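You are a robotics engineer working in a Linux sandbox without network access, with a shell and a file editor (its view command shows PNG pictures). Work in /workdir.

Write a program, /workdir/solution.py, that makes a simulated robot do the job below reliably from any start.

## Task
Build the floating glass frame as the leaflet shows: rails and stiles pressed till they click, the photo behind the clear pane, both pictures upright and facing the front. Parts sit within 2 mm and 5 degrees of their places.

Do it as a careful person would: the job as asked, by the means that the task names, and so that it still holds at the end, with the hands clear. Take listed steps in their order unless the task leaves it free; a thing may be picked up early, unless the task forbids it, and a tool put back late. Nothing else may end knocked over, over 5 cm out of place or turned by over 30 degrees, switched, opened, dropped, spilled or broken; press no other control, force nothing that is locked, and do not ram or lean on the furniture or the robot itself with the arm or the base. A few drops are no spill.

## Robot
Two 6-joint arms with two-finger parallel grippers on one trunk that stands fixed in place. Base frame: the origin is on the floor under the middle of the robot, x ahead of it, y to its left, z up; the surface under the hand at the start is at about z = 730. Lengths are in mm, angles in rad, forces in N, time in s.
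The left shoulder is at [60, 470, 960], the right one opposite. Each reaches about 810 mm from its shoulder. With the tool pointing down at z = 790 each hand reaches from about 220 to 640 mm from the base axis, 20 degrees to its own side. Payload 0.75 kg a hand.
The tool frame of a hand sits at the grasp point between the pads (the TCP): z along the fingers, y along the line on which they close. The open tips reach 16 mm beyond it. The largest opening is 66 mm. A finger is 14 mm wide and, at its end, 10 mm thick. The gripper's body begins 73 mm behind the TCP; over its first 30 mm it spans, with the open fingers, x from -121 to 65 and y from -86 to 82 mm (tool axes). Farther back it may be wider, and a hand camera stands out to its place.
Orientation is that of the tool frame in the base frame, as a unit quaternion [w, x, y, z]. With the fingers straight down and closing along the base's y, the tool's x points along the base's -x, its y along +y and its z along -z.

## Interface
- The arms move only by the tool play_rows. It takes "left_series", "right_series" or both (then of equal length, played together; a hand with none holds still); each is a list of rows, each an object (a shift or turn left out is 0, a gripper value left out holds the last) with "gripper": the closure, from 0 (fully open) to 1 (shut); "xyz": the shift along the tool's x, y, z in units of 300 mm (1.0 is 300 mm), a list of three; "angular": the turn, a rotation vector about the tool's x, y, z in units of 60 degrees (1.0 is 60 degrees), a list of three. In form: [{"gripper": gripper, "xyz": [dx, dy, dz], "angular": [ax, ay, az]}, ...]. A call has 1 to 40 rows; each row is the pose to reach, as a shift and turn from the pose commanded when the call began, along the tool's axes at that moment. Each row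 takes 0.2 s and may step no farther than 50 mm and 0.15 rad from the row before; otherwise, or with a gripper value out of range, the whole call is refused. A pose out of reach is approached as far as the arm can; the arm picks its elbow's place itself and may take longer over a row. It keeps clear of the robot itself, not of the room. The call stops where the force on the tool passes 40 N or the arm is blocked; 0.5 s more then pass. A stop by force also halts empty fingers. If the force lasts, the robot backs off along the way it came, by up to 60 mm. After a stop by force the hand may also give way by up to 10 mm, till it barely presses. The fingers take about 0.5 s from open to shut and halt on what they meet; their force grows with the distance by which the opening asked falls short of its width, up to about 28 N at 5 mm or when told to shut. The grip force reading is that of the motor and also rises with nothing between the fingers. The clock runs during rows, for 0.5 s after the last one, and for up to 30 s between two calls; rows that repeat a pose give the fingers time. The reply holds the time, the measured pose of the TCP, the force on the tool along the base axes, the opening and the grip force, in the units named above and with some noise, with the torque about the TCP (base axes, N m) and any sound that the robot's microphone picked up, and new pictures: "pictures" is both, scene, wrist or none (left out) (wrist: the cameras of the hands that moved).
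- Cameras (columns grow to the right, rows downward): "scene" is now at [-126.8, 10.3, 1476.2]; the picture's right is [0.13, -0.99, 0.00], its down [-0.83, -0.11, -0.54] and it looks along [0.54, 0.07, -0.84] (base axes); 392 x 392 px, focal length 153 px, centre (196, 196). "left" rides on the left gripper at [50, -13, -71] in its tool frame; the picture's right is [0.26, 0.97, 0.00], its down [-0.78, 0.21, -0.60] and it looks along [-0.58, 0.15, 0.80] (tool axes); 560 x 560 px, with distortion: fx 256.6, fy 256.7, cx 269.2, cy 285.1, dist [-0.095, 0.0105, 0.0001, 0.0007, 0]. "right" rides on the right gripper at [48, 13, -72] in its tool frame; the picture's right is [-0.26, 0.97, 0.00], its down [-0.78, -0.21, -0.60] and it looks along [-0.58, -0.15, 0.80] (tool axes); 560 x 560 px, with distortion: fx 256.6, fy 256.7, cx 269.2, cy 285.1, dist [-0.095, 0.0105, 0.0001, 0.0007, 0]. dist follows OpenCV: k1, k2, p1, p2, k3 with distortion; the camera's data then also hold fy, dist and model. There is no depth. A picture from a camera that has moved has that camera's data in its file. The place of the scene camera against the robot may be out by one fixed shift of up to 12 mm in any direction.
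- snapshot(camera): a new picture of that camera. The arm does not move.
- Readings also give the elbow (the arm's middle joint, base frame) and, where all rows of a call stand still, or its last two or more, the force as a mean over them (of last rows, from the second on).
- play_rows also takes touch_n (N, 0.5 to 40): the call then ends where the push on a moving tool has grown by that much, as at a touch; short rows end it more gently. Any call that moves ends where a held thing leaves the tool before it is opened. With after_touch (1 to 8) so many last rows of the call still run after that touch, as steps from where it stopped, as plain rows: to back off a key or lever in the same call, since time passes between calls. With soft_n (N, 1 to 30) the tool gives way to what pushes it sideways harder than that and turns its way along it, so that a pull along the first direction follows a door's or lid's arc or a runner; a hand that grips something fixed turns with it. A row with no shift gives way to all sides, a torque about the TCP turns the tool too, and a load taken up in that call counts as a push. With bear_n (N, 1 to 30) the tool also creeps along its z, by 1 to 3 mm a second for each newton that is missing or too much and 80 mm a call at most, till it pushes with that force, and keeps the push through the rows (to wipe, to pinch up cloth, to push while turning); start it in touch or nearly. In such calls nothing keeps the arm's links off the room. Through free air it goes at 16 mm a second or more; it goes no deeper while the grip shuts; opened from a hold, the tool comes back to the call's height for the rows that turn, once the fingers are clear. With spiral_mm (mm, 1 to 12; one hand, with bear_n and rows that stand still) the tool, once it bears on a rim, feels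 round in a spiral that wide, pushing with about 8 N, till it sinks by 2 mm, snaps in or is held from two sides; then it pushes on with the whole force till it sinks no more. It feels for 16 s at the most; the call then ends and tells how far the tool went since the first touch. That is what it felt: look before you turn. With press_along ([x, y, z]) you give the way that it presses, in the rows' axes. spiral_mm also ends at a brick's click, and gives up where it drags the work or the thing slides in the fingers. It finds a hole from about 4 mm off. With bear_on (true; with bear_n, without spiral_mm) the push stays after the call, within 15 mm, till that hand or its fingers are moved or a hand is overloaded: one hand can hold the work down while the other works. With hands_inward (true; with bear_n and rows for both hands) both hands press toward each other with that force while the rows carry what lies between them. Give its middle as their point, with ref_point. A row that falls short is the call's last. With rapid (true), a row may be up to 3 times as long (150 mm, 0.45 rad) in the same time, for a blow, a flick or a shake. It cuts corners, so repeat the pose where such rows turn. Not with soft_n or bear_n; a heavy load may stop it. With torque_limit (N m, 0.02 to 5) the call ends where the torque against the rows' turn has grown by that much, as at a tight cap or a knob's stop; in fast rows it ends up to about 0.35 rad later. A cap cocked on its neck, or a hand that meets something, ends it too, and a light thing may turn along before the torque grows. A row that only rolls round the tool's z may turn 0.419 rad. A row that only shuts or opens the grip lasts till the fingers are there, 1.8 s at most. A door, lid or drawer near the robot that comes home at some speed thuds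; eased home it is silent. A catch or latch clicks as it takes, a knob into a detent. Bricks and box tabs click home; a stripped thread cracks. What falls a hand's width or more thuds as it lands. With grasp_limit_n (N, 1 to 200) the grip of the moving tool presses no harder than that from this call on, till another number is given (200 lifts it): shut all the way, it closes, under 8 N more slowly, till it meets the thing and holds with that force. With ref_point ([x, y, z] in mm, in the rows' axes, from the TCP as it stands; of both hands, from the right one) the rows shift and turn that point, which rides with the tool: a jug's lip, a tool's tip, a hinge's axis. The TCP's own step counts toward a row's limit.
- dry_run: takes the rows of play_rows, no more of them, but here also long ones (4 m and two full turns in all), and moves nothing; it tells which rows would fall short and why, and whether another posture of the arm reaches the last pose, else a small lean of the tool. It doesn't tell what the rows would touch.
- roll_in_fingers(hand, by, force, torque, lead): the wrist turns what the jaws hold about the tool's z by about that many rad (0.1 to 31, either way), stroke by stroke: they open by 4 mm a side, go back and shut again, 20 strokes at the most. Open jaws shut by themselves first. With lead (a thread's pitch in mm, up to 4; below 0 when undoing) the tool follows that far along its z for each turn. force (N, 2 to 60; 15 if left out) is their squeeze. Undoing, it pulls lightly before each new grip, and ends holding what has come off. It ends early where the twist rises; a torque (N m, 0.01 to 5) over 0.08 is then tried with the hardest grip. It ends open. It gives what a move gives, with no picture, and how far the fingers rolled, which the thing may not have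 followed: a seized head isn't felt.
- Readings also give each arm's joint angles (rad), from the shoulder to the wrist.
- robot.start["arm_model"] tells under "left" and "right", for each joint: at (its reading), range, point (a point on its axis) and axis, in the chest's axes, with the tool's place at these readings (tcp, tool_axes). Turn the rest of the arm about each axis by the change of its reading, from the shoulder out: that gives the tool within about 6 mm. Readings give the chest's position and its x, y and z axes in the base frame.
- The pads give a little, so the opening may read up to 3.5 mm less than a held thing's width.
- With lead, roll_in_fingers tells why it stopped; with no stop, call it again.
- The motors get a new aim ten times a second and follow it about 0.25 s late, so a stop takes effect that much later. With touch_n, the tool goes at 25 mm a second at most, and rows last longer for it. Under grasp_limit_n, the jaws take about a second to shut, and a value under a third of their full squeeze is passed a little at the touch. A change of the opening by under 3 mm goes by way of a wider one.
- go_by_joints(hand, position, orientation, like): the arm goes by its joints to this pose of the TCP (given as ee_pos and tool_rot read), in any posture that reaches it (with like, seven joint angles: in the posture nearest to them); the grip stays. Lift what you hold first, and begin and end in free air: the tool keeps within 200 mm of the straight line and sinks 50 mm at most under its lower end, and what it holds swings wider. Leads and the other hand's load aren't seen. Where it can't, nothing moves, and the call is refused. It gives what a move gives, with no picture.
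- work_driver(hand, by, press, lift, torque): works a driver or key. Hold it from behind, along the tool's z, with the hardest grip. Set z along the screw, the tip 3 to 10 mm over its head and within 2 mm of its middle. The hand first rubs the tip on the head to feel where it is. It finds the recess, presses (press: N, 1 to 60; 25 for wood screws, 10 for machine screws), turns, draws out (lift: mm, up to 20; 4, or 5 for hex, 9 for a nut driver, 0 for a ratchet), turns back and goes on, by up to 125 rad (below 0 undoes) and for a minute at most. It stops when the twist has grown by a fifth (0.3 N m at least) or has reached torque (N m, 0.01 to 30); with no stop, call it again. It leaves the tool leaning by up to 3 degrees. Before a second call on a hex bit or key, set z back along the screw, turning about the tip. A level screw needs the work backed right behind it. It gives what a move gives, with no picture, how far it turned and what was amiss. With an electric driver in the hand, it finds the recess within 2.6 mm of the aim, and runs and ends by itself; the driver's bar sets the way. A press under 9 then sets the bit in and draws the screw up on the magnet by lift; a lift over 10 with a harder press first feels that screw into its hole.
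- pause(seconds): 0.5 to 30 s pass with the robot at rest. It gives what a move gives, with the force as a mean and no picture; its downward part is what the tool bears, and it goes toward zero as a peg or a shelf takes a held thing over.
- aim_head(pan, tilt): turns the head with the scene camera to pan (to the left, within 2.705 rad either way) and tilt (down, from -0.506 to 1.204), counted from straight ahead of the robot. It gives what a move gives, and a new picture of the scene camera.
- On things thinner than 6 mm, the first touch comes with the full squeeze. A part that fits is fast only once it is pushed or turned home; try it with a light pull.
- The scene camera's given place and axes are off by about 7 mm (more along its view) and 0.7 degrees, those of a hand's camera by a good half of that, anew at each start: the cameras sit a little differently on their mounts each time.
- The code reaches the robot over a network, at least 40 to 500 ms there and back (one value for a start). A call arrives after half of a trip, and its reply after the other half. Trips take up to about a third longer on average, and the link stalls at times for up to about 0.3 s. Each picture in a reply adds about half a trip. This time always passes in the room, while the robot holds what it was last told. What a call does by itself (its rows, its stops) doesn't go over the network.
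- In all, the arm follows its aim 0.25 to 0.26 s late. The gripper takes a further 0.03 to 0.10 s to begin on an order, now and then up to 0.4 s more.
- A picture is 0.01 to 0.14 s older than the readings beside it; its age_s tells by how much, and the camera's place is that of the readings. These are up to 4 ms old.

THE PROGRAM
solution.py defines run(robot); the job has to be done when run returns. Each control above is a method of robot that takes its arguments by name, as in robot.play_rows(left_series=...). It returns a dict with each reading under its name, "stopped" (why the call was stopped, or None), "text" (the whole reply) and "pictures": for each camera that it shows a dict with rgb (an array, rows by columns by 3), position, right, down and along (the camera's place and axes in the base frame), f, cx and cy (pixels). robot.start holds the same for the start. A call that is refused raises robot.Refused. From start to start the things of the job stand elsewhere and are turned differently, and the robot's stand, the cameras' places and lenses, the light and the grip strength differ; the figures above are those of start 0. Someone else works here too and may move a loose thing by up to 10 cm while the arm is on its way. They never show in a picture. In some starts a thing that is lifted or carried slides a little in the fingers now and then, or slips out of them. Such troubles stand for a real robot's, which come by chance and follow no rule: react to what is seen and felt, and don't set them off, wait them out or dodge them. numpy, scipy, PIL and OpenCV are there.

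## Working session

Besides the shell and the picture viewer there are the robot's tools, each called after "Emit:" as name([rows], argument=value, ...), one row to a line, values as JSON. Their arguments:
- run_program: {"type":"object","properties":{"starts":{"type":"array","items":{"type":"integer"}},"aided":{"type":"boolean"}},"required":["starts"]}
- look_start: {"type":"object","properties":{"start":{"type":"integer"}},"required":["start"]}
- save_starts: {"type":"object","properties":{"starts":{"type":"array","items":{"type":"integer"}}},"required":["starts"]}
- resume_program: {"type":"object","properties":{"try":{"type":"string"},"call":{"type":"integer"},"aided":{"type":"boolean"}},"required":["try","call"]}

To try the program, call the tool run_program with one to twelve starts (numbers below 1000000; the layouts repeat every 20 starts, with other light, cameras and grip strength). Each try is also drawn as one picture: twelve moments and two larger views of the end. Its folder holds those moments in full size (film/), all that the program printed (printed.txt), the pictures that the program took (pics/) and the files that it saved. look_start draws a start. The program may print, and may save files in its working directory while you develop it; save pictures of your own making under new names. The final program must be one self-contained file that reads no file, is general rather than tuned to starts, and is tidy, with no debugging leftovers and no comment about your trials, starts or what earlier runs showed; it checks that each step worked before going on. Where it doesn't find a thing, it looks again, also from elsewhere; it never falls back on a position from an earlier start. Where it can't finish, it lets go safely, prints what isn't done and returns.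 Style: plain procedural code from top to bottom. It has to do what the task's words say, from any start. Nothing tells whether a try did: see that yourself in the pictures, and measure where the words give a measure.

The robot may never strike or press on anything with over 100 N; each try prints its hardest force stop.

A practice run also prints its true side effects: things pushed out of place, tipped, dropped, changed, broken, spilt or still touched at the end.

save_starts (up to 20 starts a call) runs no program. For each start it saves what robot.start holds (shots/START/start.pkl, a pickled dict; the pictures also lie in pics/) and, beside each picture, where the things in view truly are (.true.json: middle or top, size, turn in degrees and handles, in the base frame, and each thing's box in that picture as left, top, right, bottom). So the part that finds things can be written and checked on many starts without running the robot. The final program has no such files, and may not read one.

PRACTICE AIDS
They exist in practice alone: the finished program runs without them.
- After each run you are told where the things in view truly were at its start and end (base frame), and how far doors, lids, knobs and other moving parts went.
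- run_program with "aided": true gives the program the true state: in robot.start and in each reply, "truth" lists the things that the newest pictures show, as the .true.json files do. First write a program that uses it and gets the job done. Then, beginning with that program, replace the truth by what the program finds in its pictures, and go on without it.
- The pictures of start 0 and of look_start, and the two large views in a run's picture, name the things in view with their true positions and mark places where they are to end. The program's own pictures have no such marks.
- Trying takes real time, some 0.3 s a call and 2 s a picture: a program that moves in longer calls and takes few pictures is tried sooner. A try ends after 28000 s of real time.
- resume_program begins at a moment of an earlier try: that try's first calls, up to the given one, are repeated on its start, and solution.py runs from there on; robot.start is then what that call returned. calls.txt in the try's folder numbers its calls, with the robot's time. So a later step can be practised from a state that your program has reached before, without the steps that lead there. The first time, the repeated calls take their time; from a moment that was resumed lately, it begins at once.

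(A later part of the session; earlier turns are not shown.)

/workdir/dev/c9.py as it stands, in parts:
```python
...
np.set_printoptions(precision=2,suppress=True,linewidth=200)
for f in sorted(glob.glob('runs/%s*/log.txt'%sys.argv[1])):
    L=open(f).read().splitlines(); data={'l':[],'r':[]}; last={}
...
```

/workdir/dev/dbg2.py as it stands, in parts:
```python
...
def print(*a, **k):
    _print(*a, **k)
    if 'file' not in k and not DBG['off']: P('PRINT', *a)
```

```bash
cd /workdir && ./lr 021_start23 405 449; cat dev/show.py
```

```text
 RESULT let_go top rail None
[405] DONE top rail [0.01 0.17 1.47 -0.08 0.2 0.02] clicks 4
[405] CHECKPOINT in top rail
[405] PRINT The top rail is in its place.
[405] PLAN backdrop right cost 2.8 pad [0. -45. 203.] dir [0. 0.87 -0.5] camx [-0. 0.5 0.87] stop None 0.7s
[406] r 1 F [-0.8, -1.1, -0.3] [407] r 39 F [0.4, 0.3, -0.3] [409] r 3 F [0.4, 0.0, -1.7] [410] r 6 F [-0.9, -0.2, 0.6] [412] r 1 F [-2.5, -0.8, -0.1] [413] r 8 F [0.9, -0.1, -3.0] [414] CHECKPOINT held backdrop
[414] BEGIN carry_over backdrop
[415] l 17 F [2.5, -0.8, 1.8] [416] r 14 F [-4.5, -3.3, -2.1] [417] l 1 F [1.8, -0.8, 0.4] [418] l 17 F [-1.5, 0.7, 1.3]  R [3.9 -2.7 36.2] z [36.3 38.6 38.7] rot [-0.8 -0.8 0.5] seat [0. 0. 0.] plinth [477.9 54.1]
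 RESULT carry_over backdrop [array([-1, 1]), array([-1, -1])]
[420] BEGIN enter backdrop [-1 1]
[421] r 7 F [6.5, 3.6, -0.9]  R [5.1 -0.5 18.5] z [18.8 21.1 21.4] rot [-0.8 -3.8 0.5] seat [0. 0. 0.] plinth [477.7 54.1]
[424] r 4 F [1.8, 0.6, -2.4]  R [2.9 -1.7 16.3] z [16.7 19.4 19.8] rot [-1. -3.9 0.6] seat [0. 0. 0.] plinth [477.8 54.]
[427] r 3 F [0.8, 1.8, -2.1]  R [4.5 -2.2 15.1] z [15.4 18.5 18.9] rot [-1.1 -4.1 0.5] seat [0. 0. 0.] plinth [477.8 54.]
[430] r 3 F [0.9, -0.4, -2.9]  R [3.9 -1.4 16.4] z [16.8 19.4 19.7] rot [-0.9 -4. 0.5] seat [0. 0. 0.] plinth [477.8 54.]
[433] r 3 F [-4.2, -2.5, -1.4]  R [2.7 -1. 18.1] z [18.4 21. 21.3] rot [-0.9 -4.3 1.] seat [0. 0. 0.] plinth [477.8 54.]
[436] r 5 F [0.2, 0.4, 2.2] [437] r 19 F [-5.4, -4.4, 1.5]  R [-0.2 -0.7 -4.4] z [-4.3 -1.9 -1.8] rot [-0.8 -0.8 -0.] seat [0. 0. 0.] plinth [477.6 54.2]
 RESULT enter backdrop True
[439] BEGIN push_home backdrop [-1 1]
[440] r 9 F [-6.7, -5.7, 3.3]  R [0.1 -1.4 -5.1] z [-5. -3.8 -3.8] rot [-0.4 0.5 -0.1] seat [0. 0. 0.] plinth [477.7 54.2]
 RESULT push_home backdrop True
[442] BEGIN let_go backdrop
[443] r 3 F [-6.8, -5.9, -1.6] [444] r 1 F [-5.0, -2.4, 0.1] [445] r 7 F [5.5, 4.2, 0.6]  RESULT let_go backdrop None
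[447] DONE backdrop [-0.84 0.42 -0.3 0.48 0.38 -0.07] clicks 4
[447] CHECKPOINT in backdrop
[447] PRINT The backdrop is in its place.
[448] l 17 F [3.1, 0.0, 0.5] [449] r 24 F [3.2, 1.1, 2.9] [449] END real 1497 s, cpu 218 s
# show.py RUN n n n : overlays of the fitted state after the looks at these calls
exec(open('dev/off.py').read()); exec(open('dev/dbg2.py').read()); DBG['off']=True
import glob
run='runs/'+sys.argv[1]; ims=[]
ns=[a for a in sys.argv[2:] if a[0]!='-']
for f in ([f'{run}/seen_{int(a):03d}.pkl' for a in ns] or sorted(glob.glob(run+'/seen_*.pkl'))):
    d=load(f)
    for h in d['hands']: ims.append(overlay(ARM[h]['view'],list(THING.values())+robot_nodes(),1.5 if '-b' in sys.argv else 1,text='%d %s'%(d['n'],h)))
montage(ims,'pics/a.png',2 if '-b' in sys.argv else 3 if len(ims)<10 else 4)
```

```bash
cd /workdir && ./lg 021_start31 531 539 'innov'; echo; ./lg 021_start24 835 850 'innov|LOOK|moved'
```

```text
[531 949s] LOOK ['left', 'right'] ['backdrop'] 1.6s plinth 113/137 board 45/55 photo 13/15 backdr 271/306(134/134) bottom 15/15 first 151/152 top ra 93/93
[531 949s] backdrop moved [2.67 1.46 1.14 0.56 -0.75 0.1] at [35.53 -1.34 -12.1 0.27 -1.12 -0.38] sd [0.33 0.44 0.22 0.12 0.08 0.09]
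[531 949s] bottom rail moved [0.93 -0.3 -0.58 0.5 0.19 1.48] at [-25.7 0.36 -7.21 -0.24 -0.24 179.85] sd [0.2 0.28 0.28 0.26 0.35 0.16]
[531 949s] REL backdrop low [-1.3 -1.3 -4.6] z [-4.5 -3.7 -3.6] rot [0.3 -1.1 -0.4] seat [0. 0. 0.] plinth [469. 90.4]
[531 949s] RESULT enter backdrop True
[531 949s] BEGIN push_home backdrop [-1 -1]
[532 954s] r 9 at [501.64 32.05 951.94] F [-5.6, -4.8, 2.1] op 4.7 
[534 954s] LOOK ['left', 'right'] ['backdrop'] 1.0s plinth 118/142 board 49/58 photo 15/16 backdr 286/316(140/140) bottom 11/11 first 175/177 top ra 94/95
[534 954s] backdrop moved [0.48 1.59 0.87 0.38 -0.11 0.03] at [35.34 -1.84 -12.35 -0.04 0.13 -0.37] sd [0.32 0.43 0.22 0.11 0.08 0.09]
[534 954s] REL backdrop low [-0.3 -1.9 -4.4] z [-4.4 -4.3 -4.3] rot [-0. 0.1 -0.4] seat [0. 0. 0.] plinth [469.1 90.3]
[534 954s] RESULT push_home backdrop True
[534 954s] BEGIN let_go backdrop
[535 957s] r 3 at [502.48 32.18 951.4] F [2.3, 0.7, 4.3] op 4.7 
[536 958s] r 1 at [501.72 32.4 950.84] F [-2.6, -1.3, -0.3] op 22.7 
[537 960s] r 7 at [498.09 3.26 971.8] F [6.3, 4.0, -0.4] op 22.7 
[537 960s] miss [-1.53 0.69 2.78] [0.37 -0.22 0.] dq [0.12 -0.46 0.54 0.51 -0.28 -0.48] side [-1 -1 1 1 1 -1]
[539 960s] LOOK ['left', 'right'] ['backdrop'] 2.2s plinth 106/139 board 48/58 photo 18/44 clear 2/12 backdr 293/375(128/165) bottom 21/29 first 154/183 second 25/26 top ra 110/112
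[539 960s] backdrop moved [-1.36 0.67 -2.48 0.5 -2.36 -0.44] at [34.84 0.67 -10.48 0.5 -2.36 -0.44] sd [0.22 0.32 0.22 0.08 0.09 0.11]
[539 960s] bottom rail moved [-0.74 0.32 -0.63 0.11 -0.36 0.18] at [-24.96 0.04 -7.85 -0.32 0.07 -179.97] sd [0.28 0.35 0.38 0.39 0.52 0.21]
[539 960s] second stile moved [0.72 1.17 0.45 -0.44 -0.13 -0.18] at [-26.37 -57.05 17.46 -0.05 -0.7 179.48] sd [0.28 0.26 0.46 0.31 0.17 0.46]
[539 960s] RESULT let_go backdrop None
[539 960s] DONE backdrop [-1.36 0.67 -2.48 0.5 -2.36 -0.44] clicks 3
[539 960s] CHECKPOINT in backdrop
[539 960s] PRINT The backdrop is in its place.

[835 1205s] REL backdrop low [1.9 -2.7 21.4] z [21.8 24.7 25.1] rot [-1. -4.2 0.8] seat [0. 0. 0.] plinth [558.6 48.1]
[836 1207s] r 4 at [578.61 -44.96 955.99] F [-3.1, -1.4, -2.5] op 4.4 
[836 1207s] miss [0.13 -1.08 -1.18] [-0.17 0.25 -0.68] dq [0.02 -0.53 1.14 0.14 -0.76 -0.07] side [-1 1 1 1 -1 -1]
[838 1207s] REL backdrop low [2.8 -4.3 11.4] z [11.7 15.9 16.2] rot [-1.4 -3.7 0.] seat [0. 0. 0.] plinth [558.6 48.1]
[839 1209s] r 5 at [578.6 -42.75 952.16] F [-2.0, -1.6, 2.5] op 4.4 
[840 1213s] r 19 at [582.73 -40.34 940.43] F [-7.4, -4.4, 1.3] op 4.2 
[842 1213s] REL backdrop low [-0.9 0.2 -4.8] z [-4.7 0.2 0.3] rot [-1.6 -1.5 -0.1] seat [0. 0. 0.] plinth [558.7 48.]
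[842 1213s] RESULT enter backdrop True
[842 1213s] BEGIN push_home backdrop [-1 1]
[843 1216s] r 9 at [588.56 -44.78 937.1] F [-1.1, -2.0, 2.0] op 4.3 
[845 1216s] REL backdrop low [-0.7 0.1 -4.9] z [-4.8 -3.4 -3.4] rot [-0.5 0.3 0.1] seat [0. 0. 0.] plinth [558.5 48.2]
[845 1216s] RESULT push_home backdrop True
[845 1216s] BEGIN let_go backdrop
[846 1218s] r 3 at [590.31 -43.98 942.52] F [-8.3, -4.2, -0.5] op 4.3 
[847 1219s] r 1 at [589.43 -41.63 945.8] F [-7.5, -3.6, 0.5] op 22.5 
[848 1221s] r 7 at [587.77 -71.02 961.23] F [8.4, 3.6, -0.8] op 22.5 
[848 1221s] miss [0.58 3.49 3.62] [0.7 -0.36 0.56] dq [0.16 0.82 -1.85 0.28 0.59 0.3] side [-1 -1 1 1 1 -1]
[850 1221s] RESULT let_go backdrop None
[850 1221s] DONE backdrop [-2.5 0.07 -1.39 0.3 -1.44 -0.1] clicks 3
[850 1221s] CHECKPOINT in backdrop
[850 1221s] PRINT The backdrop is in its place.
```

```bash
cd /workdir && W=200 ./lg 021_start28 71 125 'innov|miss \[' | head -90
```

```text
[71 212s] LOOK ['left', 'right'] ['bottom rail'] 0.7s plinth 457/475 board 63/75 photo 395/411 clear 19/19 backdr 230/247 bottom 293/307(60/62) first 60/61 second 174/174 top ra 42/42
[71 212s] plinth moved [-3.28 -0.18 -0.04 -0. 0. -0.73] at [0. 0. 0. 0. 0. 0.] sd [0.23 0.21 0.04 0.01 0.01 0.07]
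[71 212s] bottom rail moved [0. -0.23 -0.03 -0.06 -0.33 -0.08] at [-26. 0.23 -7.03 0.52 -0.1 179.92] sd [0.14 0.11 0.11 0.1 0.29 0.07]
[71 212s] RESULT let_go bottom rail None
[71 212s] DONE bottom rail [-0. 0.23 -0.03 0.06 0.33 -0.08] clicks 1
[71 212s] CHECKPOINT in bottom rail
[71 212s] PRINT The bottom rail is in its place.
[71 212s] PLAN first stile right cost 1.0 pad [0. 0. 50.] dir [-0.91 0. -0.42] camx [-0.42 -0. 0.91] stop [-88.3 -33.73 -6.06 31.23 -86.01 31.23] 2.1s
[72 217s] r 1 at [360.65 -33.68 853.64] F [0.3, 0.6, 0.2] op 36.0 
[73 221s] l 18 at [309.68 408.74 1097.03] F [4.1, -0.4, 2.2] op 45.4 
[74 229s] r 34 at [357.69 -108.36 793.73] F [-1.9, -4.2, -0.1] op 36.0 
[75 229s] LOOK ['right'] ['first stile'] 0.7s plinth 32/32 board 8/8 backdr 117/123 first 85/110(11/11) second 65/65 top ra 30/30
[75 229s] first stile moved [-0. -0.38 0.2 0.43 -0. -0.] at [-31.98 -249.2 -6.07 -1.31 -89.99 -1.31] sd [0.04 0.29 0.27 0.12 0.01 0.01]
[76 231s] r 3 at [361.85 -106.76 787.2] F [0.6, 1.1, 1.1] op 36.0 
[77 233s] r 6 at [371.74 -108.84 762.92] F [-3.6, -4.8, 1.2] op 36.0 
[78 233s] LOOK ['right'] ['first stile'] 0.5s plinth 17/17 board 4/4 backdr 88/93 first 77/106(6/6) second 37/37 top ra 14/14
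[78 233s] first stile moved [-0.01 -0.02 0.07 -0.04 -0. 0.] at [-32.05 -249.32 -6.1 -1.34 -89.99 -1.34] sd [0.04 0.24 0.36 0.12 0.01 0.01]
[79 235s] r 1 at [372.17 -108.79 762.73] F [-0.3, -0.4, -0.1] op 17.3 
[80 237s] r 8 at [372.61 -108.89 796.4] F [-0.1, 0.9, -1.9] op 17.3 
[81 237s] LOOK ['right'] ['first stile'] 0.7s plinth 78/78 board 11/11 backdr 10/10 first 69/71(6/6) second 101/101 top ra 36/36
[81 237s] first stile moved [-0.48 -0.11 -1.59 -0.01 -0.01 0.13] at [-30.34 -249.38 27.38 -1.24 -90.01 -0.91] sd [0.35 0.16 1.16 0.09 0.19 0.16]
[82 242s] r 16 at [332.63 72.53 801.21] F [-2.3, -5.0, 0.1] op 17.3 
[83 242s] LOOK ['right'] ['first stile'] 0.4s plinth 53/53 board 9/9 backdr 19/34 bottom 11/11 first 61/65(5/6) second 29/29
[83 242s] first stile moved [-0.2 -0.18 -0.65 -0.1 0.11 -0.06] at [-84.27 -32.13 31.92 30.8 -86.49 31.17] sd [0.32 0.14 1.03 0.08 0.17 0.15]
[84 245s] r 6 at [330.22 72.27 768.97] F [-0.9, -1.5, 0.6] op 17.3 
[85 247s] r 6 at [330.48 72.17 763.28] F [1.7, 4.6, -0.5] op 17.3 
[86 248s] r 1 at [329.42 72.27 762.78] F [0.2, 1.6, -0.4] op 35.5 
[87 250s] r 7 at [319. 62.94 794.9] F [2.7, 7.2, -1.5] op 35.5 
[88 250s] LOOK ['right'] ['first stile'] 1.1s plinth 77/81 board 19/19 backdr 16/30 bottom 98/114 first 72/82(6/9) second 48/48
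[88 250s] first stile moved [-0. 0.26 0.1 0.16 -0. -0.] at [-88.57 -33.8 -6.08 31.37 -85.97 31.37] sd [0.01 0.27 0.22 0.12 0. 0.]
[88 250s] PLAN first stile left cost 1.0 pad [0. 0. 50.] dir [-0.91 0. -0.42] camx [-0.42 -0. 0.91] stop None 1.3s
[89 254s] l 1 at [308.69 408.94 1097.25] F [0.6, -1.0, 0.3] op 36.6 
[90 259s] r 23 at [319.49 -449.9 1093.77] F [1.4, 1.1, 0.9] op 35.5 
[91 263s] l 18 at [321.75 69.19 793.67] F [-1.6, 4.2, 0.7] op 36.6 
[92 263s] LOOK ['left'] ['first stile'] 0.5s plinth 111/113 board 24/24 clear 154/160 bottom 100/100 first 80/82(4/6)
[92 263s] first stile moved [-0. 0.43 -1.67 0.06 -0. 0.] at [-87.54 -32.34 -6.09 31.4 -85.97 31.4] sd [0.02 0.31 0.56 0.15 0. 0.]
[93 265s] l 3 at [322.93 68.1 784.43] F [-0.8, 1.5, 0.6] op 36.6 
[94 267s] l 6 at [333.55 74.95 764.73] F [-1.1, 0.0, 0.2] op 36.6 
[95 267s] LOOK ['left'] ['first stile'] 1.6s plinth 67/70 board 4/6 clear 160/160 bottom 92/102 first 54/64(0/6)
[95 267s] first stile moved [0. 0. 0. 0. 0. 0.] at [-87.57 -32.3 -6.11 31.39 -85.97 31.39] sd [0.02 0.31 0.56 0.15 0. 0.]
[96 270s] l 1 at [333.3 74.97 764.89] F [-0.5, 0.1, 0.5] op 36.6 
[97 272s] l 7 at [321.96 67.11 794.19] F [0.7, 0.6, -2.6] op 36.6 
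[97 272s] PRINT the first stile is not between the fingers; trying again
[98 273s] l 3 at [322.05 66.91 794.49] F [0.7, 0.2, -1.1] op 36.6 
[99 275s] r 3 at [318.38 -450.39 1093.3] F [1.5, -0.8, 1.3] op 35.5 
[101 277s] l 1 at [321.46 66.32 795.09] F [-0.1, -0.7, -1.9] op 66.0 
[102 282s] l 9 at [293.29 53.23 945.63] F [1.6, -2.4, -0.7] op 66.0 
[103 282s] LOOK ['left'] () 0.5s plinth 261/261 board 58/58 clear 10/10 backdr 1/2 bottom 161/161 second 155/184 top ra 48/48
[103 282s] PLAN first stile left cost 1.0 pad [0. 0. 50.] dir [-0.91 0. -0.42] camx [-0.42 -0. 0.91] stop None 0.9s
[104 286s] l 1 at [293.39 53.47 946.64] F [1.8, -2.9, 0.0] op 36.2 
[105 289s] l 9 at [321.21 64.67 798.81] F [-0.1, -0.5, 0.9] op 36.2 
[106 289s] LOOK ['left'] ['first stile'] 0.3s plinth 134/135 board 23/23 clear 157/159 bottom 100/100 first 70/70(6/6)
[106 289s] first stile moved [-0. -0.36 0.25 -0.3 0. 0.] at [-89.36 -33.62 -6.07 31.38 -85.97 31.38] sd [0.02 0.26 0.48 0.13 0. 0.]
[107 291s] l 3 at [321.51 66.79 785.54] F [-0.1, 1.2, 0.0] op 36.2 
[108 292s] l 6 at [332.03 72.97 763.6] F [-0.2, -0.4, 1.1] op 36.2 
[109 292s] LOOK ['left'] ['first stile'] 1.7s plinth 64/64 board 4/5 clear 160/160 bottom 92/98 first 74/85(0/6)
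[109 292s] first stile moved [0. 0. 0. 0. 0. 0.] at [-89.35 -33.63 -6.08 31.37 -85.97 31.38] sd [0.02 0.26 0.48 0.13 0. 0.]
[110 295s] l 1 at [332.05 73.23 763.43] F [0.6, 0.1, 1.1] op 36.2 
[111 297s] l 7 at [319.35 65.35 792.36] F [1.2, -2.0, -1.1] op 36.2 
[111 297s] PRINT the first stile is not between the fingers; trying again
[112 299s] l 3 at [319.46 65.27 792.55] F [1.1, -2.5, -1.5] op 36.2 
[113 300s] r 3 at [317.16 -450.97 1092.93] F [0.1, 0.5, -0.9] op 35.5 
[115 302s] l 1 at [319.25 64.76 793.26] F [-0.9, 2.0, -1.4] op 66.2 
[116 307s] l 10 at [307.22 51.17 999.] F [-0.1, 1.7, -3.0] op 66.2 
[117 307s] LOOK ['left'] () 0.3s plinth 268/268 board 71/71 bottom 161/161 second 148/175 top ra 108/108
[117 307s] PLAN first stile left cost 1.0 pad [0. 0. 50.] dir [-0.91 0. -0.42] camx [-0.42 -0. 0.91] stop None 0.7s
[118 310s] l 1 at [307.46 50.75 1000.96] F [1.2, -2.4, -0.8] op 36.2 
[119 313s] l 10 at [321.81 64.05 798.62] F [0.4, -0.1, 0.7] op 36.2 
[120 313s] LOOK ['left'] ['first stile'] 0.3s plinth 131/131 board 25/25 clear 150/158 bottom 103/104 first 71/73(8/10)
[120 313s] first stile moved [-0. 0.38 0.4 0.11 -0. -0.] at [-89.14 -33.71 -6.08 31.33 -85.98 31.34] sd [0.02 0.25 0.47 0.13 0. 0.]
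[121 315s] l 3 at [322.42 66.18 786.73] F [0.2, -1.7, 0.6] op 36.2 
[122 317s] l 6 at [331.51 73.26 763.32] F [1.3, -3.0, 0.8] op 36.2 
[123 317s] LOOK ['left'] ['first stile'] 1.6s plinth 60/60 board 4/6 clear 160/160 bottom 92/95 first 57/67(0/6)
[123 317s] first stile moved [0. 0. 0. 0. 0. 0.] at [-89.18 -33.66 -6.11 31.32 -85.98 31.33] sd [0.02 0.25 0.47 0.13 0. 0.]
[124 320s] l 1 at [330.95 73.43 763.42] F [0.2, -0.2, -0.7] op 36.2 
[125 322s] l 7 at [319.2 65.92 792.29] F [1.2, -0.6, -2.2] op 36.2 
[125 322s] PRINT the first stile is not between the fingers; trying again
```

```bash
cd /workdir && W=220 ./lr 021_start34 5 175
```

```text
[6] r 6 F [-0.5, 0.5, 0.4] [7] CHECKPOINT found
[7] PLAN bottom rail left cost 4.0 pad [0. -42. 17.] dir [0. 0.37 -0.93] camx [-0. 0.93 0.37] stop [-113.93 0. -20. -0. -0. -174.13] 7.5s
[8] l 1 F [-2.4, 2.8, -1.7] [9] l 11 F [-1.0, 0.6, 1.0] [11] l 4 F [-0.7, 3.1, 1.2] [12] l 6 F [-0.6, 0.2, 1.0] [14] l 3 F [0.2, -0.5, -0.8] [15] l 3 F [0.8, -0.5, -1.7] [16] l 3 F [0.2, 0.5, -1.9] [17] l 1 F [0.5, -2.7,
[28] r 1 F [0.4, -0.2, 0.2] [29] l 25 F [2.0, -1.0, 0.2] [30] r 21 F [-2.7, -5.3, 0.9] [32] r 3 F [-0.4, -1.3, 0.8] [33] r 3 F [1.1, 4.2, -1.0] [34] r 6 F [-1.5, -2.4, 0.3] [36] r 1 F [1.5, 1.4, -0.9] [37] r 8 F [-1.5, -
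[38] BEGIN carry_over bottom rail
[39] r 8 F [-5.5, -5.4, -0.2] [40] l 1 F [1.5, 0.1, 1.5] [41] l 18 F [-1.3, 4.7, -0.6]  R low [4.6 0.2 34.6] z [34.6 36.7 36.7] rot [0.9 -0.1 0.] seat [0. 0. 0.] plinth [481. -43.5]
 RESULT carry_over bottom rail [array([-1, -1]), array([-1, 1])]
[43] BEGIN enter bottom rail [-1 -1]
[44] r 6 F [2.7, 3.0, -1.6] [48] PRINT the plinth is not where it was; trying again
[49] l 3 F [-0.3, -0.8, 0.3] [50] r 3 F [2.0, 2.1, -2.4] [51] l 18 F [1.6, -0.7, 1.3] [52] r 27 F [2.7, 0.2, 2.1] [53] CHECKPOINT held bottom rail
[53] BEGIN carry_over bottom rail
[54] r 31 F [3.2, 2.7, 0.1] [55] l 19 F [-1.2, 2.7, 1.7]  R low [2.5 -4.5 22.5] z [22.6 24.7 24.8] rot [-0.9 -0.1 -0.1] seat [0. 0. 0.] plinth [481.3 -43.9]
 RESULT carry_over bottom rail [array([-1, -1]), array([-1, 1])]
[57] BEGIN enter bottom rail [-1 -1]
[58] r 7 F [4.2, 2.4, -1.8] [62] PRINT the plinth is not where it was; trying again
[63] l 3 F [-0.8, 3.9, 0.7] [64] r 3 F [4.9, 4.5, -1.7] [65] l 19 F [-0.4, -1.6, -3.5] [66] r 29 F [3.0, 0.6, 1.9] [67] CHECKPOINT held bottom rail
[67] BEGIN carry_over bottom rail
[68] r 29 F [-1.1, -1.3, 0.1] [69] l 21 F [0.2, -3.2, 1.3]  R low [1.8 -2.9 28.8] z [29. 30.3 30.5] rot [-0.7 0.4 0.1] seat [0. 0. 0.] plinth [481.1 -44.5]
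 RESULT carry_over bottom rail [array([-1, -1]), array([-1, 1])]
[71] BEGIN enter bottom rail [-1 -1]
[72] r 7 F [2.2, 2.5, -2.2]  R low [3.5 4.3 12.6] z [14.8 15.1 17.3] rot [1.1 -4.5 -0.1] seat [0. 0. 0.] plinth [481.2 -44.5]
[75] r 5 F [1.2, 1.2, 1.7] [76] r 19 F [-2.7, -3.5, 8.9]  R low [-3. 1. 6.7] z [7. 7. 7.3] rot [-0.1 -0.5 0.6] seat [0. 0. 0.] plinth [480.9 -44.8]
[79] r 19 F [-3.7, -4.0, 4.9] ['heard: snap']  R low [-0.1 -0.2 -0.1] z [-0. 0.2 0.3] rot [-0.1 0.1 0.] seat [0. 0. 0.] plinth [476.7 -46.3]
 RESULT enter bottom rail True
[81] BEGIN push_home bottom rail [-1 -1]
[82] r 9 F [-1.8, -4.0, 3.4]  R low [-0.1 -0.3 -0.3] z [-0.1 0.2 0.4] rot [-0.2 0.4 0.] seat [0. 0. 0.] plinth [476.3 -46.7]
[85] r 6 F [-0.6, -1.0, 9.6]  R low [-0.1 -0.3 -0.3] z [-0.1 0.2 0.4] rot [-0.2 0.3 0.] seat [0. 0. 0.] plinth [476.4 -46.8]
[88] r 6 F [2.2, 1.7, 13.0]  R low [-0.1 -0.3 -0.2] z [-0.1 0.2 0.3] rot [-0.2 0.3 0.] seat [0. 0. 0.] plinth [476.4 -46.9]
[91] r 6 F [1.8, 2.5, 14.7]  R low [-0.1 -0.2 -0.3] z [-0.1 0.2 0.3] rot [-0.2 0.3 -0.] seat [0. 0. 0.] plinth [476.4 -47.]
[94] r 6 F [2.4, 1.1, 16.3]  R low [-0.1 -0.2 -0.2] z [0. 0.1 0.3] rot [-0.1 0.3 -0.] seat [0. 0. 0.] plinth [476.4 -47.1]
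[97] r 6 F [0.5, -0.1, 19.5]  R low [-0.2 -0.2 -0.2] z [-0. 0.2 0.3] rot [-0.1 0.3 0.1] seat [0. 0. 0.] plinth [476.4 -47.]
[100] r 8 F [-1.8, -0.9, -5.0]  R low [-0.1 -0.3 0.] z [0.3 0.4 0.6] rot [-0.2 0.5 0.] seat [0. 0. 0.] plinth [475.6 -46.5]
 RESULT push_home bottom rail True
[102] BEGIN let_go bottom rail
[103] r 3 F [-5.8, -5.5, -3.8] [104] r 1 F [-4.0, -3.7, -0.2] [105] r 7 F [5.9, 4.5, -0.9]  RESULT let_go bottom rail None
[107] DONE bottom rail [-0.05 -0.22 0.05 -0.08 0.13 0.01] clicks 1
[107] CHECKPOINT in bottom rail
[107] PRINT The bottom rail is in its place.
[107] PLAN first stile right cost 0.4 pad [0. 0. 34.] dir [-0.91 0. -0.42] camx [0.42 -0. -0.91] stop None 1.1s
[108] r 1 F [0.5, 0.3, -2.3] [109] r 40 F [1.1, 0.4, 3.2] [110] r 14 F [1.2, 1.8, 0.7] [112] r 4 F [-0.6, -1.7, 0.3] [113] r 6 F [-0.2, -0.1, 0.1] [115] r 3 F [-0.4, 1.5, -1.8] [116] r 1 F [-1.0, -1.3, 0.4] [117] r 8 F [
[118] BEGIN carry_over first stile
[119] l 20 F [1.3, -0.7, 0.2] [120] r 40 F [-2.7, -6.4, 1.9] [121] r 4 F [-2.0, -2.3, 0.3] [122] l 20 F [-4.2, 2.3, 0.4]  R low [0.4 2.4 39.5] z [39.5 40.2 40.3] rot [0.5 2.7 -0.] seat [-0. -0.2 0.1] plinth [474.9 -46.7]
 RESULT carry_over first stile [array([1, -1]), array([1, 1])]
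[124] BEGIN enter first stile [1 -1]
[125] r 10 F [0.5, 0.5, -1.7]  R low [-1.9 4. 19.9] z [21.1 21.5 22.7] rot [9.1 5.9 -0.8] seat [-0.1 -0.3 0.2] plinth [474.7 -46.7]
[128] r 3 F [0.4, 0.6, -1.3]  R low [-1.2 2.1 17.7] z [18.9 19.4 20.6] rot [9.1 6.2 -0.6] seat [-0.1 -0.4 0.2] plinth [474.8 -46.7]
[131] r 3 F [0.9, -0.5, -2.6]  R low [-1.7 1.9 17.2] z [18.4 18.9 20.1] rot [8.9 6.1 -0.3] seat [-0.1 -0.4 0.3] plinth [474.8 -46.7]
[134] r 5 F [-3.1, -6.6, 4.7] [135] r 19 F [-4.8, -7.7, 12.6]  R low [5.3 -1.2 12.2] z [12.4 12.5 12.7] rot [1.5 1.2 -0.5] seat [-0.2 -0.2 0.2] plinth [475.3 -49.6]
 RESULT enter first stile False
[138] r 3 F [-0.8, -1.8, 1.0] [139] r 5 F [1.2, 5.1, -2.4]  R low [5.2 -1.9 21.7] z [21.8 22.1 22.2] rot [1.3 1.5 -0.8] seat [-0.1 -0.1 0.3] plinth [475.2 -49.8]
[141] BEGIN enter first stile [1 1]
[142] r 12 F [-1.3, -5.6, 0.6]  R low [-1.5 -3.7 21.8] z [23.1 23.5 24.7] rot [-9.2 6.2 0.3] seat [0. -0.5 0.2] plinth [475.2 -49.7]
[145] r 4 F [-0.3, -0.6, 0.0]  R low [-1.5 -2.2 15.7] z [16.9 17.3 18.5] rot [-9.1 6. 0.2] seat [0. -0.5 0.2] plinth [475.3 -49.7]
[148] r 5 F [-2.7, -5.0, 4.1] [149] r 19 F [-1.5, -1.4, 6.5]  R low [3.5 3.5 12.4] z [12.6 12.8 13.1] rot [-1.8 1.8 -0.2] seat [-0.1 -0.2 0.1] plinth [475.4 -49.9]
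 RESULT enter first stile False
[152] r 3 F [-1.9, -2.4, 1.3] [153] r 5 F [3.1, 6.3, -3.0]  R low [3.9 4.2 23.2] z [23.4 23.7 23.9] rot [-1.5 2. -0.4] seat [0.1 0.1 0.2] plinth [475.3 -50.1]
[155] BEGIN enter first stile [1 -1]
[156] r 11 F [0.4, 0.2, -1.7]  R low [-1. 1.6 22.6] z [23.7 24.1 25.3] rot [8.9 5.7 -0.4] seat [-0. -0.3 0.3] plinth [475.2 -50.]
[159] r 4 F [-0.7, -2.4, 0.5]  R low [-2.1 1.4 17.3] z [18.4 19. 20.1] rot [8.8 6.2 -0.6] seat [-0.1 -0.5 0.3] plinth [475.2 -49.9]
[162] r 5 F [-3.0, -8.4, 5.7] [163] r 19 F [-4.7, -8.1, 12.3]  R low [5.2 -1. 12.2] z [12.5 12.6 12.9] rot [2.5 1.4 0.2] seat [-0.2 -0.5 0.3] plinth [476. -49.8]
 RESULT enter first stile False
[166] r 3 F [-3.0, -5.4, 0.6] [167] r 5 F [1.0, 2.1, -2.3]  R low [5.8 -0.5 21.8] z [22. 22.3 22.5] rot [2. 1.9 -0.3] seat [-0.1 -0.1 0.3] plinth [475.8 -50.3]
[169] BEGIN enter first stile [1 1]
[170] r 12 F [-1.3, -3.4, 0.4]  R low [-2.5 -4. 21.9] z [23.1 23.6 24.8] rot [-9.1 6.4 0.5] seat [-0. -0.4 0.3] plinth [475.9 -50.2]
[173] r 4 F [-1.9, -4.0, 0.4]  R low [-1.3 -1.8 17.] z [18.2 18.6 19.8] rot [-9. 6.1 -0.1] seat [-0. -0.4 0.2] plinth [475.9 -50.2]
```

```bash
cd /workdir && cat > dev/st1.py <<'E'
# entry statistics: st1.py RUNGLOB PART
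import re,sys,glob
for r in sorted(glob.glob('runs/'+sys.argv[1])):
    on=False; L=[l.rstrip() for l in open(r+'/log.txt')]; out=''; last=''; pressed=False; k=0
    for l in L:
        l=re.sub(r'\s+',' ',l).replace('[ ','[')
        if 'PLAN' in l and sys.argv[2] in l and 'stop None' in l: print(r[-7:],' '.join(l.split()[2:])[5:].split('stop')[0])
        if 'BEGIN enter' in l and sys.argv[2] in l: on=True; out='  '+l.split()[0][1:]+' '+l[l.rindex('['):]; pressed=False; k=0
        if not on: continue
        m=re.search(r'\] ([lr]) (\d+) at .*F \[(.*?)\] op \S+ ?(.*)',l)
        if m and int(m[2])>=15:
            if not pressed: out+=' %dx %s'%(k,last)
            pressed=True; out+=' |F%.0f'%float(m[3].split(',')[2])+(' '+m[4][9:-2] if m[4] else '')
        m=re.search(r'REL .* low (\[.*?\]) z \[(.*?)\]',l)
        if m:
            last=m[1]; k+=1
            if pressed: out+=' '+last+m[2].split()[-1]
        if 'RESULT enter' in l or 'PRINT' in l: print(out,l.split()[-1]); on=False
E
python dev/st1.py '021_*' stile
```

```text
start21 first stile left cost 0.4 pad [0. 0. 34.] dir [-0.91 0. -0.42] camx [0.42 -0. -0.91] 
  258 [1 1] 5x [-4.3 -1. 14.1] |F11 [3.8 6.5 12.3]12.8 False
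  281 [-1 1] 5x [0.6 -1.6 16.4] |F7 snap [-0.2 0.1 0.6]1.1 True
start21 second stile right cost 0.4 pad [0. 0. 34.] dir [-0.91 0. -0.42] camx [0.42 -0. -0.91] 
  346 [1 -1] 3x [-1.7 1.6 14.6] |F14 [5.9 -5.5 12.3]12.7 False
  363 [1 1] 5x [-2.7 -2.5 15.8] |F7 snap [0.5 -0.7 -0. ]0.7 True
start23 first stile left cost 0.4 pad [0. 0. 34.] dir [-0.91 0. -0.42] camx [0.42 -0. -0.91] 
  84 [1 -1] 3x [-2.5 2.3 16. ] |F4 [-1. 0.7 3.4]4.4 True
start23 second stile right cost 0.4 pad [0. 0. 34.] dir [-0.91 0. -0.42] camx [0.42 -0. -0.91] 
  123 [1 -1] 2x [-1.5 2.7 17.8] |F13 [4.6 -2.3 12.3]13.1 False
  137 [1 1] 4x [-1.8 -2.4 16.2] |F11 [1.8 1.4 11.8]12.8 |F9 [5.5 2.7 12.4]12.9 False
  160 [1 -1] 2x [-2.7 2.6 16.9] |F11 [3.3 -1.1 12.4]13.1 |F11 [8.6 -7.9 11.7]13.2 False
  177 [1 1] 2x [-1.9 -2.2 16. ] |F9 [5.9 5. 12.2]12.8 False
start23 second stile right cost 0.4 pad [0. 0. 34.] dir [-0.91 0. -0.42] camx [0.42 -0. -0.91] 
  217 [1 -1] 1x [-1.6 2.3 19.7] |F3 [-0.4 0.1 0.5]1.6 True
start24 first stile left cost 0.7 pad [0. 0. 34.] dir [-0.97 0. -0.26] camx [0.26 -0. -0.97] 
  262 [1 -1] 1x [-2.7 2.5 20.2] |F6 [3.3 -7. 12.3]12.8 False
  273 [1 1] 4x [-2.4 -2.7 16.6] |F12 [1.3 1.1 11.1]11.7 |F11 [5.1 5.2 12.1]13.4 False
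  296 [1 -1] 3x [-3. 1.5 16.7] |F1 [-0.5 0.5 2.1]3. True
start24 second stile right cost 0.4 pad [0. 0. 34.] dir [-0.91 0. -0.42] camx [0.42 -0. -0.91] 
  335 [1 -1] 1x [-2.1 2.5 19.2] |F8 [7.3 -5.5 12. ]12.6 False
  346 [-1 -1] 2x [3.1 1.8 19. ] |F6 snap [1.1 -0.1 0.1]0.9 True
start26 first stile left cost 0.3 pad [0. 0. 24.] dir [-0.91 0. -0.42] camx [0.42 -0. -0.91] 
  108 [1 -1] 2x [-2.3 2.2 16.8] |F12 [2.5 -2.8 12.1]12.7 False
  122 [-1 -1] 3x [2.1 1.5 15.7] |F9 snap [0.2 0.4 -0. ]0.4 True
start26 second stile right cost 0.4 pad [0. 0. 34.] dir [-0.91 0. -0.42] camx [0.42 -0. -0.91] 
  178 [1 -1] 5x [-2.1 1.9 15.8] |F11 [6.4 -0.6 12.2]12.7 False
  201 [-1 -1] 4x [2.5 1.5 19.2] |F4 snap [0.7 -0.2 -0.1]0.5 True
start28 first stile left cost 1.0 pad [0. 0. 50.] dir [-0.91 0. -0.42] camx [-0.42 -0. 0.91] 
start28 first stile left cost 1.0 pad [0. 0. 50.] dir [-0.91 0. -0.42] camx [-0.42 -0. 0.91] 
start28 first stile left cost 1.0 pad [0. 0. 50.] dir [-0.91 0. -0.42] camx [-0.42 -0. 0.91] 
start28 first stile left cost 1.0 pad [0. 0. 50.] dir [-0.91 0. -0.42] camx [-0.42 -0. 0.91] 
start28 first stile left cost 1.0 pad [0. 0. 50.] dir [-0.91 0. -0.42] camx [-0.42 -0. 0.91] 
start28 first stile left cost 1.0 pad [0. 0. 50.] dir [-0.91 0. -0.42] camx [-0.42 -0. 0.91] 
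start30 first stile left cost 0.4 pad [0. 0. 34.] dir [-0.91 0. -0.42] camx [0.42 -0. -0.91] 
  110 [1 1] 1x [-2.3 -2. 20.3] |F13 [1.9 1.5 11.4]12.1 |F6 [-0.7 0. 1.2]2.7 True
start30 second stile right cost 0.3 pad [0. 0. 24.] dir [-0.91 0. -0.42] camx [0.42 -0. -0.91] 
start30 second stile right cost 1.0 pad [0. 0. 50.] dir [-0.91 0. -0.42] camx [0.42 -0. -0.91] 
  155 [1 -1] 5x [-1.8 2.7 16.6] |F11 [6.3 -2.5 12.4]13.1 False
  178 [1 1] 2x [-1.8 -1.7 16.3] |F7 [4.7 2.8 12.4]13.1 False
  192 [1 -1] 4x [-3.1 1.9 17. ] |F10 [5.4 -2.1 12.4]13.2 False
  212 [1 1] 2x [-2.7 -1.7 17. ] |F1 snap [-0.4 -0.7 0.2]0.9 True
start31 first stile left cost 1.0 pad [0. 0. 50.] dir [-0.91 0. -0.42] camx [0.42 -0. -0.91] 
  95 [1 -1] 3x [-3.1 1.4 15.3] |F2 [-1. 0.3 4.1]5.1 True
start31 second stile right cost 0.3 pad [0. 0. 24.] dir [-0.91 0. -0.42] camx [0.42 -0. -0.91] 
  133 [1 -1] 2x [-1.9 1.8 19.9] |F10 [5.4 -2. 12.1]12.6 False
  147 [1 1] 5x [-1. -2. 19.2] |F7 [2.3 -0.6 11.1]11.7 |F6 [3.2 2.4 12.2]12.9 |F8 [5.5 1. 12.1]12.6 False
  176 [1 -1] 2x [-1.7 1.4 20.6] |F10 [4.8 -4.1 12.1]12.6 False
  190 [1 1] 3x [-2.2 -2. 15.1] |F10 [1.1 -1.5 10.4]11.3 |F7 [1.9 -0.6 11.4]12.1 |F7 [2.8 3.9 12. ]12.8 False
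start31 second stile right cost 0.3 pad [0. 0. 24.] dir [-0.91 0. -0.42] camx [0.42 -0. -0.91] 
  240 [1 -1] 2x [-2.3 2.6 20.5] |F7 [5. -1.4 12.1]12.8 False
  254 [-1 -1] 3x [2.5 2. 16.3] |F4 [0.2 -0.2 1. ]1.5 True
start34 first stile right cost 0.4 pad [0. 0. 34.] dir [-0.91 0. -0.42] camx [0.42 -0. -0.91] 
  124 [1 -1] 3x [-1.7 1.9 17.2] |F13 [5.3 -1.2 12.2]12.7 False
  141 [1 1] 2x [-1.5 -2.2 15.7] |F6 [3.5 3.5 12.4]13.1 False
  155 [1 -1] 2x [-2.1 1.4 17.3] |F12 [5.2 -1. 12.2]12.9 False
  169 [1 1] 5x [-2.5 -3.5 15.2] |F6 [5.4 3.6 12.4]12.8 False
start34 first stile right cost 0.4 pad [0. 0. 34.] dir [-0.91 0. -0.42] camx [0.42 -0. -0.91] 
  219 [1 -1] 2x [-2.5 1.2 18.1] |F11 [6.7 -1.6 12.2]12.8 False
  233 [1 1] 3x [-2.6 -1.8 14.2] |F8 [6.5 1.5 12.3]12.9 False
  250 [1 -1] 2x [-2. 1.5 18.4] |F12 [5.2 -1.6 12.2]12.8 False
  264 [1 1] 2x [-1.7 -1.7 18.1] |F13 [1.5 0.9 11.2]12.6 |F8 [6.3 4.1 12.4]12.8 False
start34 first stile right cost 0.4 pad [0. 0. 34.] dir [-0.91 0. -0.42] camx [0.42 -0. -0.91] 
  309 [1 -1] snapshots
```

```bash
cd /workdir && for p in "bottom rail" "photo pane" "clear pane" "top rail" backdrop; do python dev/st1.py '021_*' "$p" | sed 's/camx.*//' | cut -c1-210; done
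```

```text
start21 bottom rail right cost 0.6 pad [0. 0. 17.] dir [0. -0.37 -0.93] 
start21 bottom rail right cost 0.8 pad [0. 0. 17.] dir [0. -0.5 -0.87] 
  61 [-1 1] 1x [3.2 -3.5 12. ] |F7 [-3.4 5.9 6.8]7.8 False
  72 [-1 -1] 5x [5.5 5.2 13.5] |F10 snap [-0.1 0. -0.2]0.5 True
  116 [-1 1] 4x [4.1 -5.1 10.4] |F7 [-1.1 5.5 5.6]7.7 False
  136 [-1 -1] 3x [1.9 3.3 9.8] |F10 [3.1 1.6 5.6]6.9 |F13 [0.6 1. 4.6]5.9 True
start21 bottom rail right cost 0.6 pad [0. 0. 17.] dir [0. -0.37 -0.93] 
  206 [-1 1] 1x [3.8 -4.8 13.1] |F3 [-0.6 0.7 0.1]3.5 True
start23 bottom rail left cost 0.4 pad [0. 0. 17.] dir [0. 0.26 -0.97] 
  30 [-1 1] 2x [2.6 -4.3 14.3] |F6 [-0.4 0.1 -0. ]1.5 True
start24 bottom rail left cost 1.6 pad [0. 10. 17.] dir [0. -0.5 -0.87] 
  38 [-1 -1] 3x [4.1 5.5 11.5] |F9 [-1.7 -7.2 6.4]8.1 False
  55 [-1 1] 2x [4.1 -3.6 13.6] |F12 [2.7 -0.6 5.4]7.2 |F13 [3.1 0.6 5.7]7.1 |F14 snap [-0.4 -0.5 -0.6]0.7 True
  96 [-1 -1] 4x [2. 4.5 11.8] |F8 [-1.1 -5.7 5.6]8.2 False
  116 [-1 1] 2x [3.5 -2.6 10.9] |F8 snap [-0.3 -0.5 -0.1]0.6 True
start24 bottom rail left cost 0.8 pad [0. 0. 17.] dir [0. -0.5 -0.87] 
  175 [-1 -1] 2x [3.1 5.3 8.8] |F4 [-0.3 -6.3 3.1]8. False
  189 [-1 1] 2x [3.3 -3.9 15.2] |F9 snap [-0.7 -0.5 -0.1]0.7 True
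start26 bottom rail left cost 0.2 pad [0. 0. 17.] dir [0. -0.14 -0.99] 
  39 [-1 1] 1x [3. -3.3 10.7] |F5 snap [-0.5 0.1 -0.1]0.4 True
start28 bottom rail left cost 0.0 pad [0. 0. 17.] dir [0. 0. -1.] 
  35 [-1 1] 1x [3.8 -3.3 15.6] |F12 [1.9 -0.8 5.6]6.8 |F5 snap [-0.3 0.1 -0.5]0.2 True
start30 bottom rail left cost 0.8 pad [0. 0. 17.] dir [0. 0.5 -0.87] 
  23 [-1 -1] 1x [3.8 5.6 12.5] |F7 [-1.5 -5.3 6. ]8.2 False
  34 [-1 1] 3x [3.5 -3.9 9.3] |F6 snap [-0.6 -0.2 0.1]0.8 True
start31 bottom rail left cost 0.2 pad [0. 0. 17.] dir [0. 0.14 -0.99] 
  21 [-1 1] 3x [3.8 -4.2 10.9] |F6 snap [-0.2 0.4 -0.4]-0.1 True
start34 bottom rail right cost 0.2 pad [0. 0. 17.] dir [0. -0.14 -0.99] 
  43 [-1 -1] again
  57 [-1 -1] again
  71 [-1 -1] 1x [3.5 4.3 12.6] |F9 [-3. 1. 6.7]7.3 |F5 snap [-0.1 -0.2 -0.1]0.3 True
start21 photo pane left cost 1.3 pad [0. 0. 141.] dir [0. -0.74 -0.67] 
  425 [1 1] 5x [-2.4 -4. 154.2] |F-4 [-3.8 0.4 135.6]139.5 True
  470 [1 -1] 5x [-3.9 3.1 153.2] |F-2 [-2.8 0.2 141.3]144.8 |F2 [-4. -0.9 143.3]146.7 |F2 [-8.2 -2.9 142.9]145.7 False
  499 [1 1] 4x [-1.4 -1.9 154.1] |F-3 [-2.9 0.3 134.2]138.2 True
start23 photo pane left cost 0.6 pad [0. 0. 134.] dir [0. -0.57 -0.82] 
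  247 [1 1] 1x [-1.3 -3.2 154.3] |F-0 [-3.2 -0.3 132.5]136.1 True
start24 photo pane left cost 2.0 pad [0. 13.12 141. ] dir [0. -0.87 -0.5 ] 
  398 [1 1] 5x [-0.9 -2.3 153.6] |F-2 [-1.8 -0.1 127.9]131.8 True
start26 photo pane left cost 0.6 pad [0. 0. 134.] dir [0. -0.57 -0.82] 
start26 photo pane left cost 0.6 pad [0. 0. 134.] dir [0. -0.57 -0.82] 
start26 photo pane left cost 0.6 pad [0. 0. 134.] dir [0. -0.57 -0.82] 
start26 photo pane left cost 0.6 pad [0. 0. 134.] dir [0. -0.57 -0.82] 
start26 photo pane left cost 0.6 pad [0. 0. 134.] dir [0. -0.57 -0.82] 
start26 photo pane left cost 0.6 pad [0. 0. 134.] dir [0. -0.57 -0.82] 
start30 photo pane left cost 1.3 pad [0. 0. 141.] dir [0. -0.74 -0.67] 
  264 [1 1] 5x [-1.6 -2.3 155.1] |F-2 [-1.3 0. 129.9]133.9 True
start31 photo pane left cost 0.3 pad [0. 0. 134.] dir [0. -0.34 -0.94] 
  291 [1 1] 1x [-1.3 -3.1 155.6] |F-5 [-3.5 0.5 135.1]138.7 True
start21 clear pane left cost 1.3 pad [0. 0. 141.] dir [0. -0.74 -0.67] 
  557 [1 1] 4x [-3. -0.8 153.8] |F2 [-0.1 0.5 132.9]133.7 True
  595 [1 -1] 2x [-3.8 0.4 149.5] |F5 [0.8 -1.3 143.6]144.1 |F-4 [2.7 -0.7 127. ]128.5 True
  630 [1 1] 4x [-4. -1. 149.1] |F2 [2.1 2.7 143.7]144.7 False
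  650 [1 -1] 5x [-2.3 -0.4 151.7] |F1 [-0.2 0.7 134.1]135.3 True
  707 [1 1] 5x [-5.3 0.4 154.6] |F-2 [-0. 0.6 125.1]126.4 True
  748 [1 -1] 1x [-1.9 1.2 155.6] |F-3 [-0.1 0.5 124.3]126.6 True
  777 [1 1] 5x [-3.4 -3.2 154.9] |F1 [4.7 5.1 139.9]140.6 False
  800 [1 -1] 3x [-3.2 0.7 153.9] |F-3 [0.3 -0.1 136.7]137.7 True
start23 clear pane left cost 1.1 pad [0. 0. 141.] dir [0. 0.57 -0.82] 
  300 [1 1] 2x [-3.3 -1.1 154.8] |F2 [5.3 5.2 141.2]142.1 False
  314 [1 -1] 3x [-2.5 0.8 153.1] |F-0 [-0.7 -0.8 126.8]128.4 True
start24 clear pane left cost 1.5 pad [0. 0. 141.] dir [0. -0.87 -0.5 ] 
  454 [1 1] 2x [-2.4 -1. 153.8] |F5 [5.1 3.2 142. ]143.2 False
  468 [1 -1] 5x [-1.3 0.1 153.1] |F1 [2.8 -1. 131.7]133.5 True
  512 [1 1] 5x [-4.1 -2.3 152.8] |F-4 [-0.2 0.1 132.2]132.3 True
  553 [1 -1] 1x [-3.5 1.2 154.8] |F2 [5.6 3.5 141.4]142.5 False
  571 [1 1] 3x [-3.8 -0.4 154.2] |F9 [8.6 8.2 142.2]143.6 False
  588 [1 -1] 2x [-2.3 1.1 153.9] |F-2 [0.9 0.6 123.9]126.6 True
start30 clear pane left cost 1.3 pad [0. 0. 141.] dir [0. -0.74 -0.67] 
  323 [1 1] 3x [-3. -0.3 153.8] |F-5 [6.4 6.6 140.1]140.4 False
  340 [1 -1] 4x [-2.6 1. 149.4] |F7 [4.7 -1.1 144.8]146.3 False
  360 [1 1] 2x [-2.2 -0.5 151.9] |F-0 [6.1 5. 140.5]140.8 False
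  374 [1 -1] 5x [-2.1 2.6 151.9] |F5 [8.4 -0.2 141.4]141.7 False
  403 [1 1] 2x [-1.9 -0.7 153.1] |F-4 [7. 5.9 140.5]140.8 False
  417 [1 -1] 5x [-3.9 -0.5 150.1] |F-0 [3.3 0.4 137.8]138.9 True
start31 clear pane left cost 1.1 pad [0. 0. 141.] dir [0. 0.57 -0.82] 
  342 [1 1] 1x [-2.6 -0.5 155.3] |F1 [-2.4 2.8 142.9]144.6 False
  353 [1 -1] 5x [-5.2 2.7 151.1] |F5 [-3.7 3.4 137.3]142.1 |F9 [-1.3 2.2 139.3]142.2 |F1 [-0.5 0.3 122.8]125.1 True
start23 top rail left cost 0.4 pad [0. 0. 10.] dir [0. -0.26 -0.97] 
  384 [1 1] 3x [-0.7 -0.2 15. ] |F-0 [-0.3 -0.3 2. ]4.9 True
start24 top rail left cost 1.0 pad [0. 0. 10.] dir [0. 0.64 -0.77] 
  656 [1 1] 5x [1.3 0.2 17.2] |F10 [-1.2 -0.1 1.6]2.1 True
start30 top rail right cost 0.8 pad [0. 0. 10.] dir [0. 0.5 -0.87] 
  484 [1 1] 5x [0.6 1. 11.5] |F12 [1.1 -0.2 10.2]11.7 |F11 [2.5 -0.6 11.3]11.9 |F11 [2.1 -0.7 11.3]11.6 False
  513 [1 -1] 5x [0.4 -0.1 18.7] |F14 [0.4 1.5 9.5]12. |F11 [0.1 0.6 2. ]12.2 |F15 [0.7 0. 10. ]11.7 False
  542 [1 1] 5x [3.6 2.3 27.1] |F16 [3.1 0.3 11.5]11.7 |F15 [4.1 2.1 11.3]11.4 False
  568 [1 -1] 1x [-0.5 -0.5 14.9] |F8 [1.2 1.2 9.9]11.7 |F6 [2.9 1.9 11.4]11.7 |F10 [1.4 0.2 10.7]11.7 False
start30 top rail right cost 0.8 pad [0. 0. 10.] dir [0. 0.5 -0.87] 
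  627 [1 1] 5x [-0.6 0.1 15. ] |F10 [-0.6 0.8 1.2]1.7 True
start31 top rail left cost 0.0 pad [0. 0. 10.] dir [0. 0. -1.] 
  434 [1 1] 4x [0.7 -0.4 15.8] |F16 [1.7 0.2 11.6]12.4 |F15 [0.7 -0.1 11.6]12.4 |F18 [1.3 -0.1 11.6]12.6 False
  460 [1 -1] 2x [0.7 -0.5 14.6] |F5 [-0.4 -1. 1.6]2.9 True
start23 backdrop right cost 2.8 pad [0. -45. 203.] dir [0. 0.87 -0.5 ] 
  420 [-1 1] 5x [2.7 -1. 18.1] |F2 [-0.2 -0.7 -4.4]-1.8 True
start24 backdrop right cost 3.5 pad [0. -80. 190.] dir [0. 0.97 -0.26] 
  719 [-1 -1] 5x [2.3 7.2 16.9] |F8 [-3.9 5.3 9.3]13.2 False
  742 [-1 1] 5x [0.9 -3. 10.2] |F7 [-9.5 8. 9.4]9.9 False
  765 [-1 -1] 3x [2.9 4.3 12.2] |F4 [-0.8 8.4 0.2]10. |F4 [-6.6 10.5 -1.7]9. False
  785 [-1 1] 4x [3.1 -2.8 15. ] |F7 [-6.8 6.4 9.9]10.1 False
  812 [-1 -1] 4x [1.8 4.1 13.2] |F9 [-6.2 1.2 8.7]9. False
  832 [-1 1] 2x [2.8 -4.3 11.4] |F1 [-0.9 0.2 -4.8]0.3 True
start30 backdrop right cost 2.6 pad [0. -45. 203.] dir [0. 0.74 -0.67] 
start30 backdrop right cost 2.6 pad [0. -45. 203.] dir [0. 0.74 -0.67] 
start30 backdrop right cost 2.6 pad [0. -45. 203.] dir [0. 0.74 -0.67] 
start31 backdrop right cost 2.8 pad [0. -45. 203.] dir [0. 0.87 -0.5 ] 
  515 [-1 -1] 4x [3. 3.1 10.9] |F2 [-1.3 -1.3 -4.6]-3.6 True
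```

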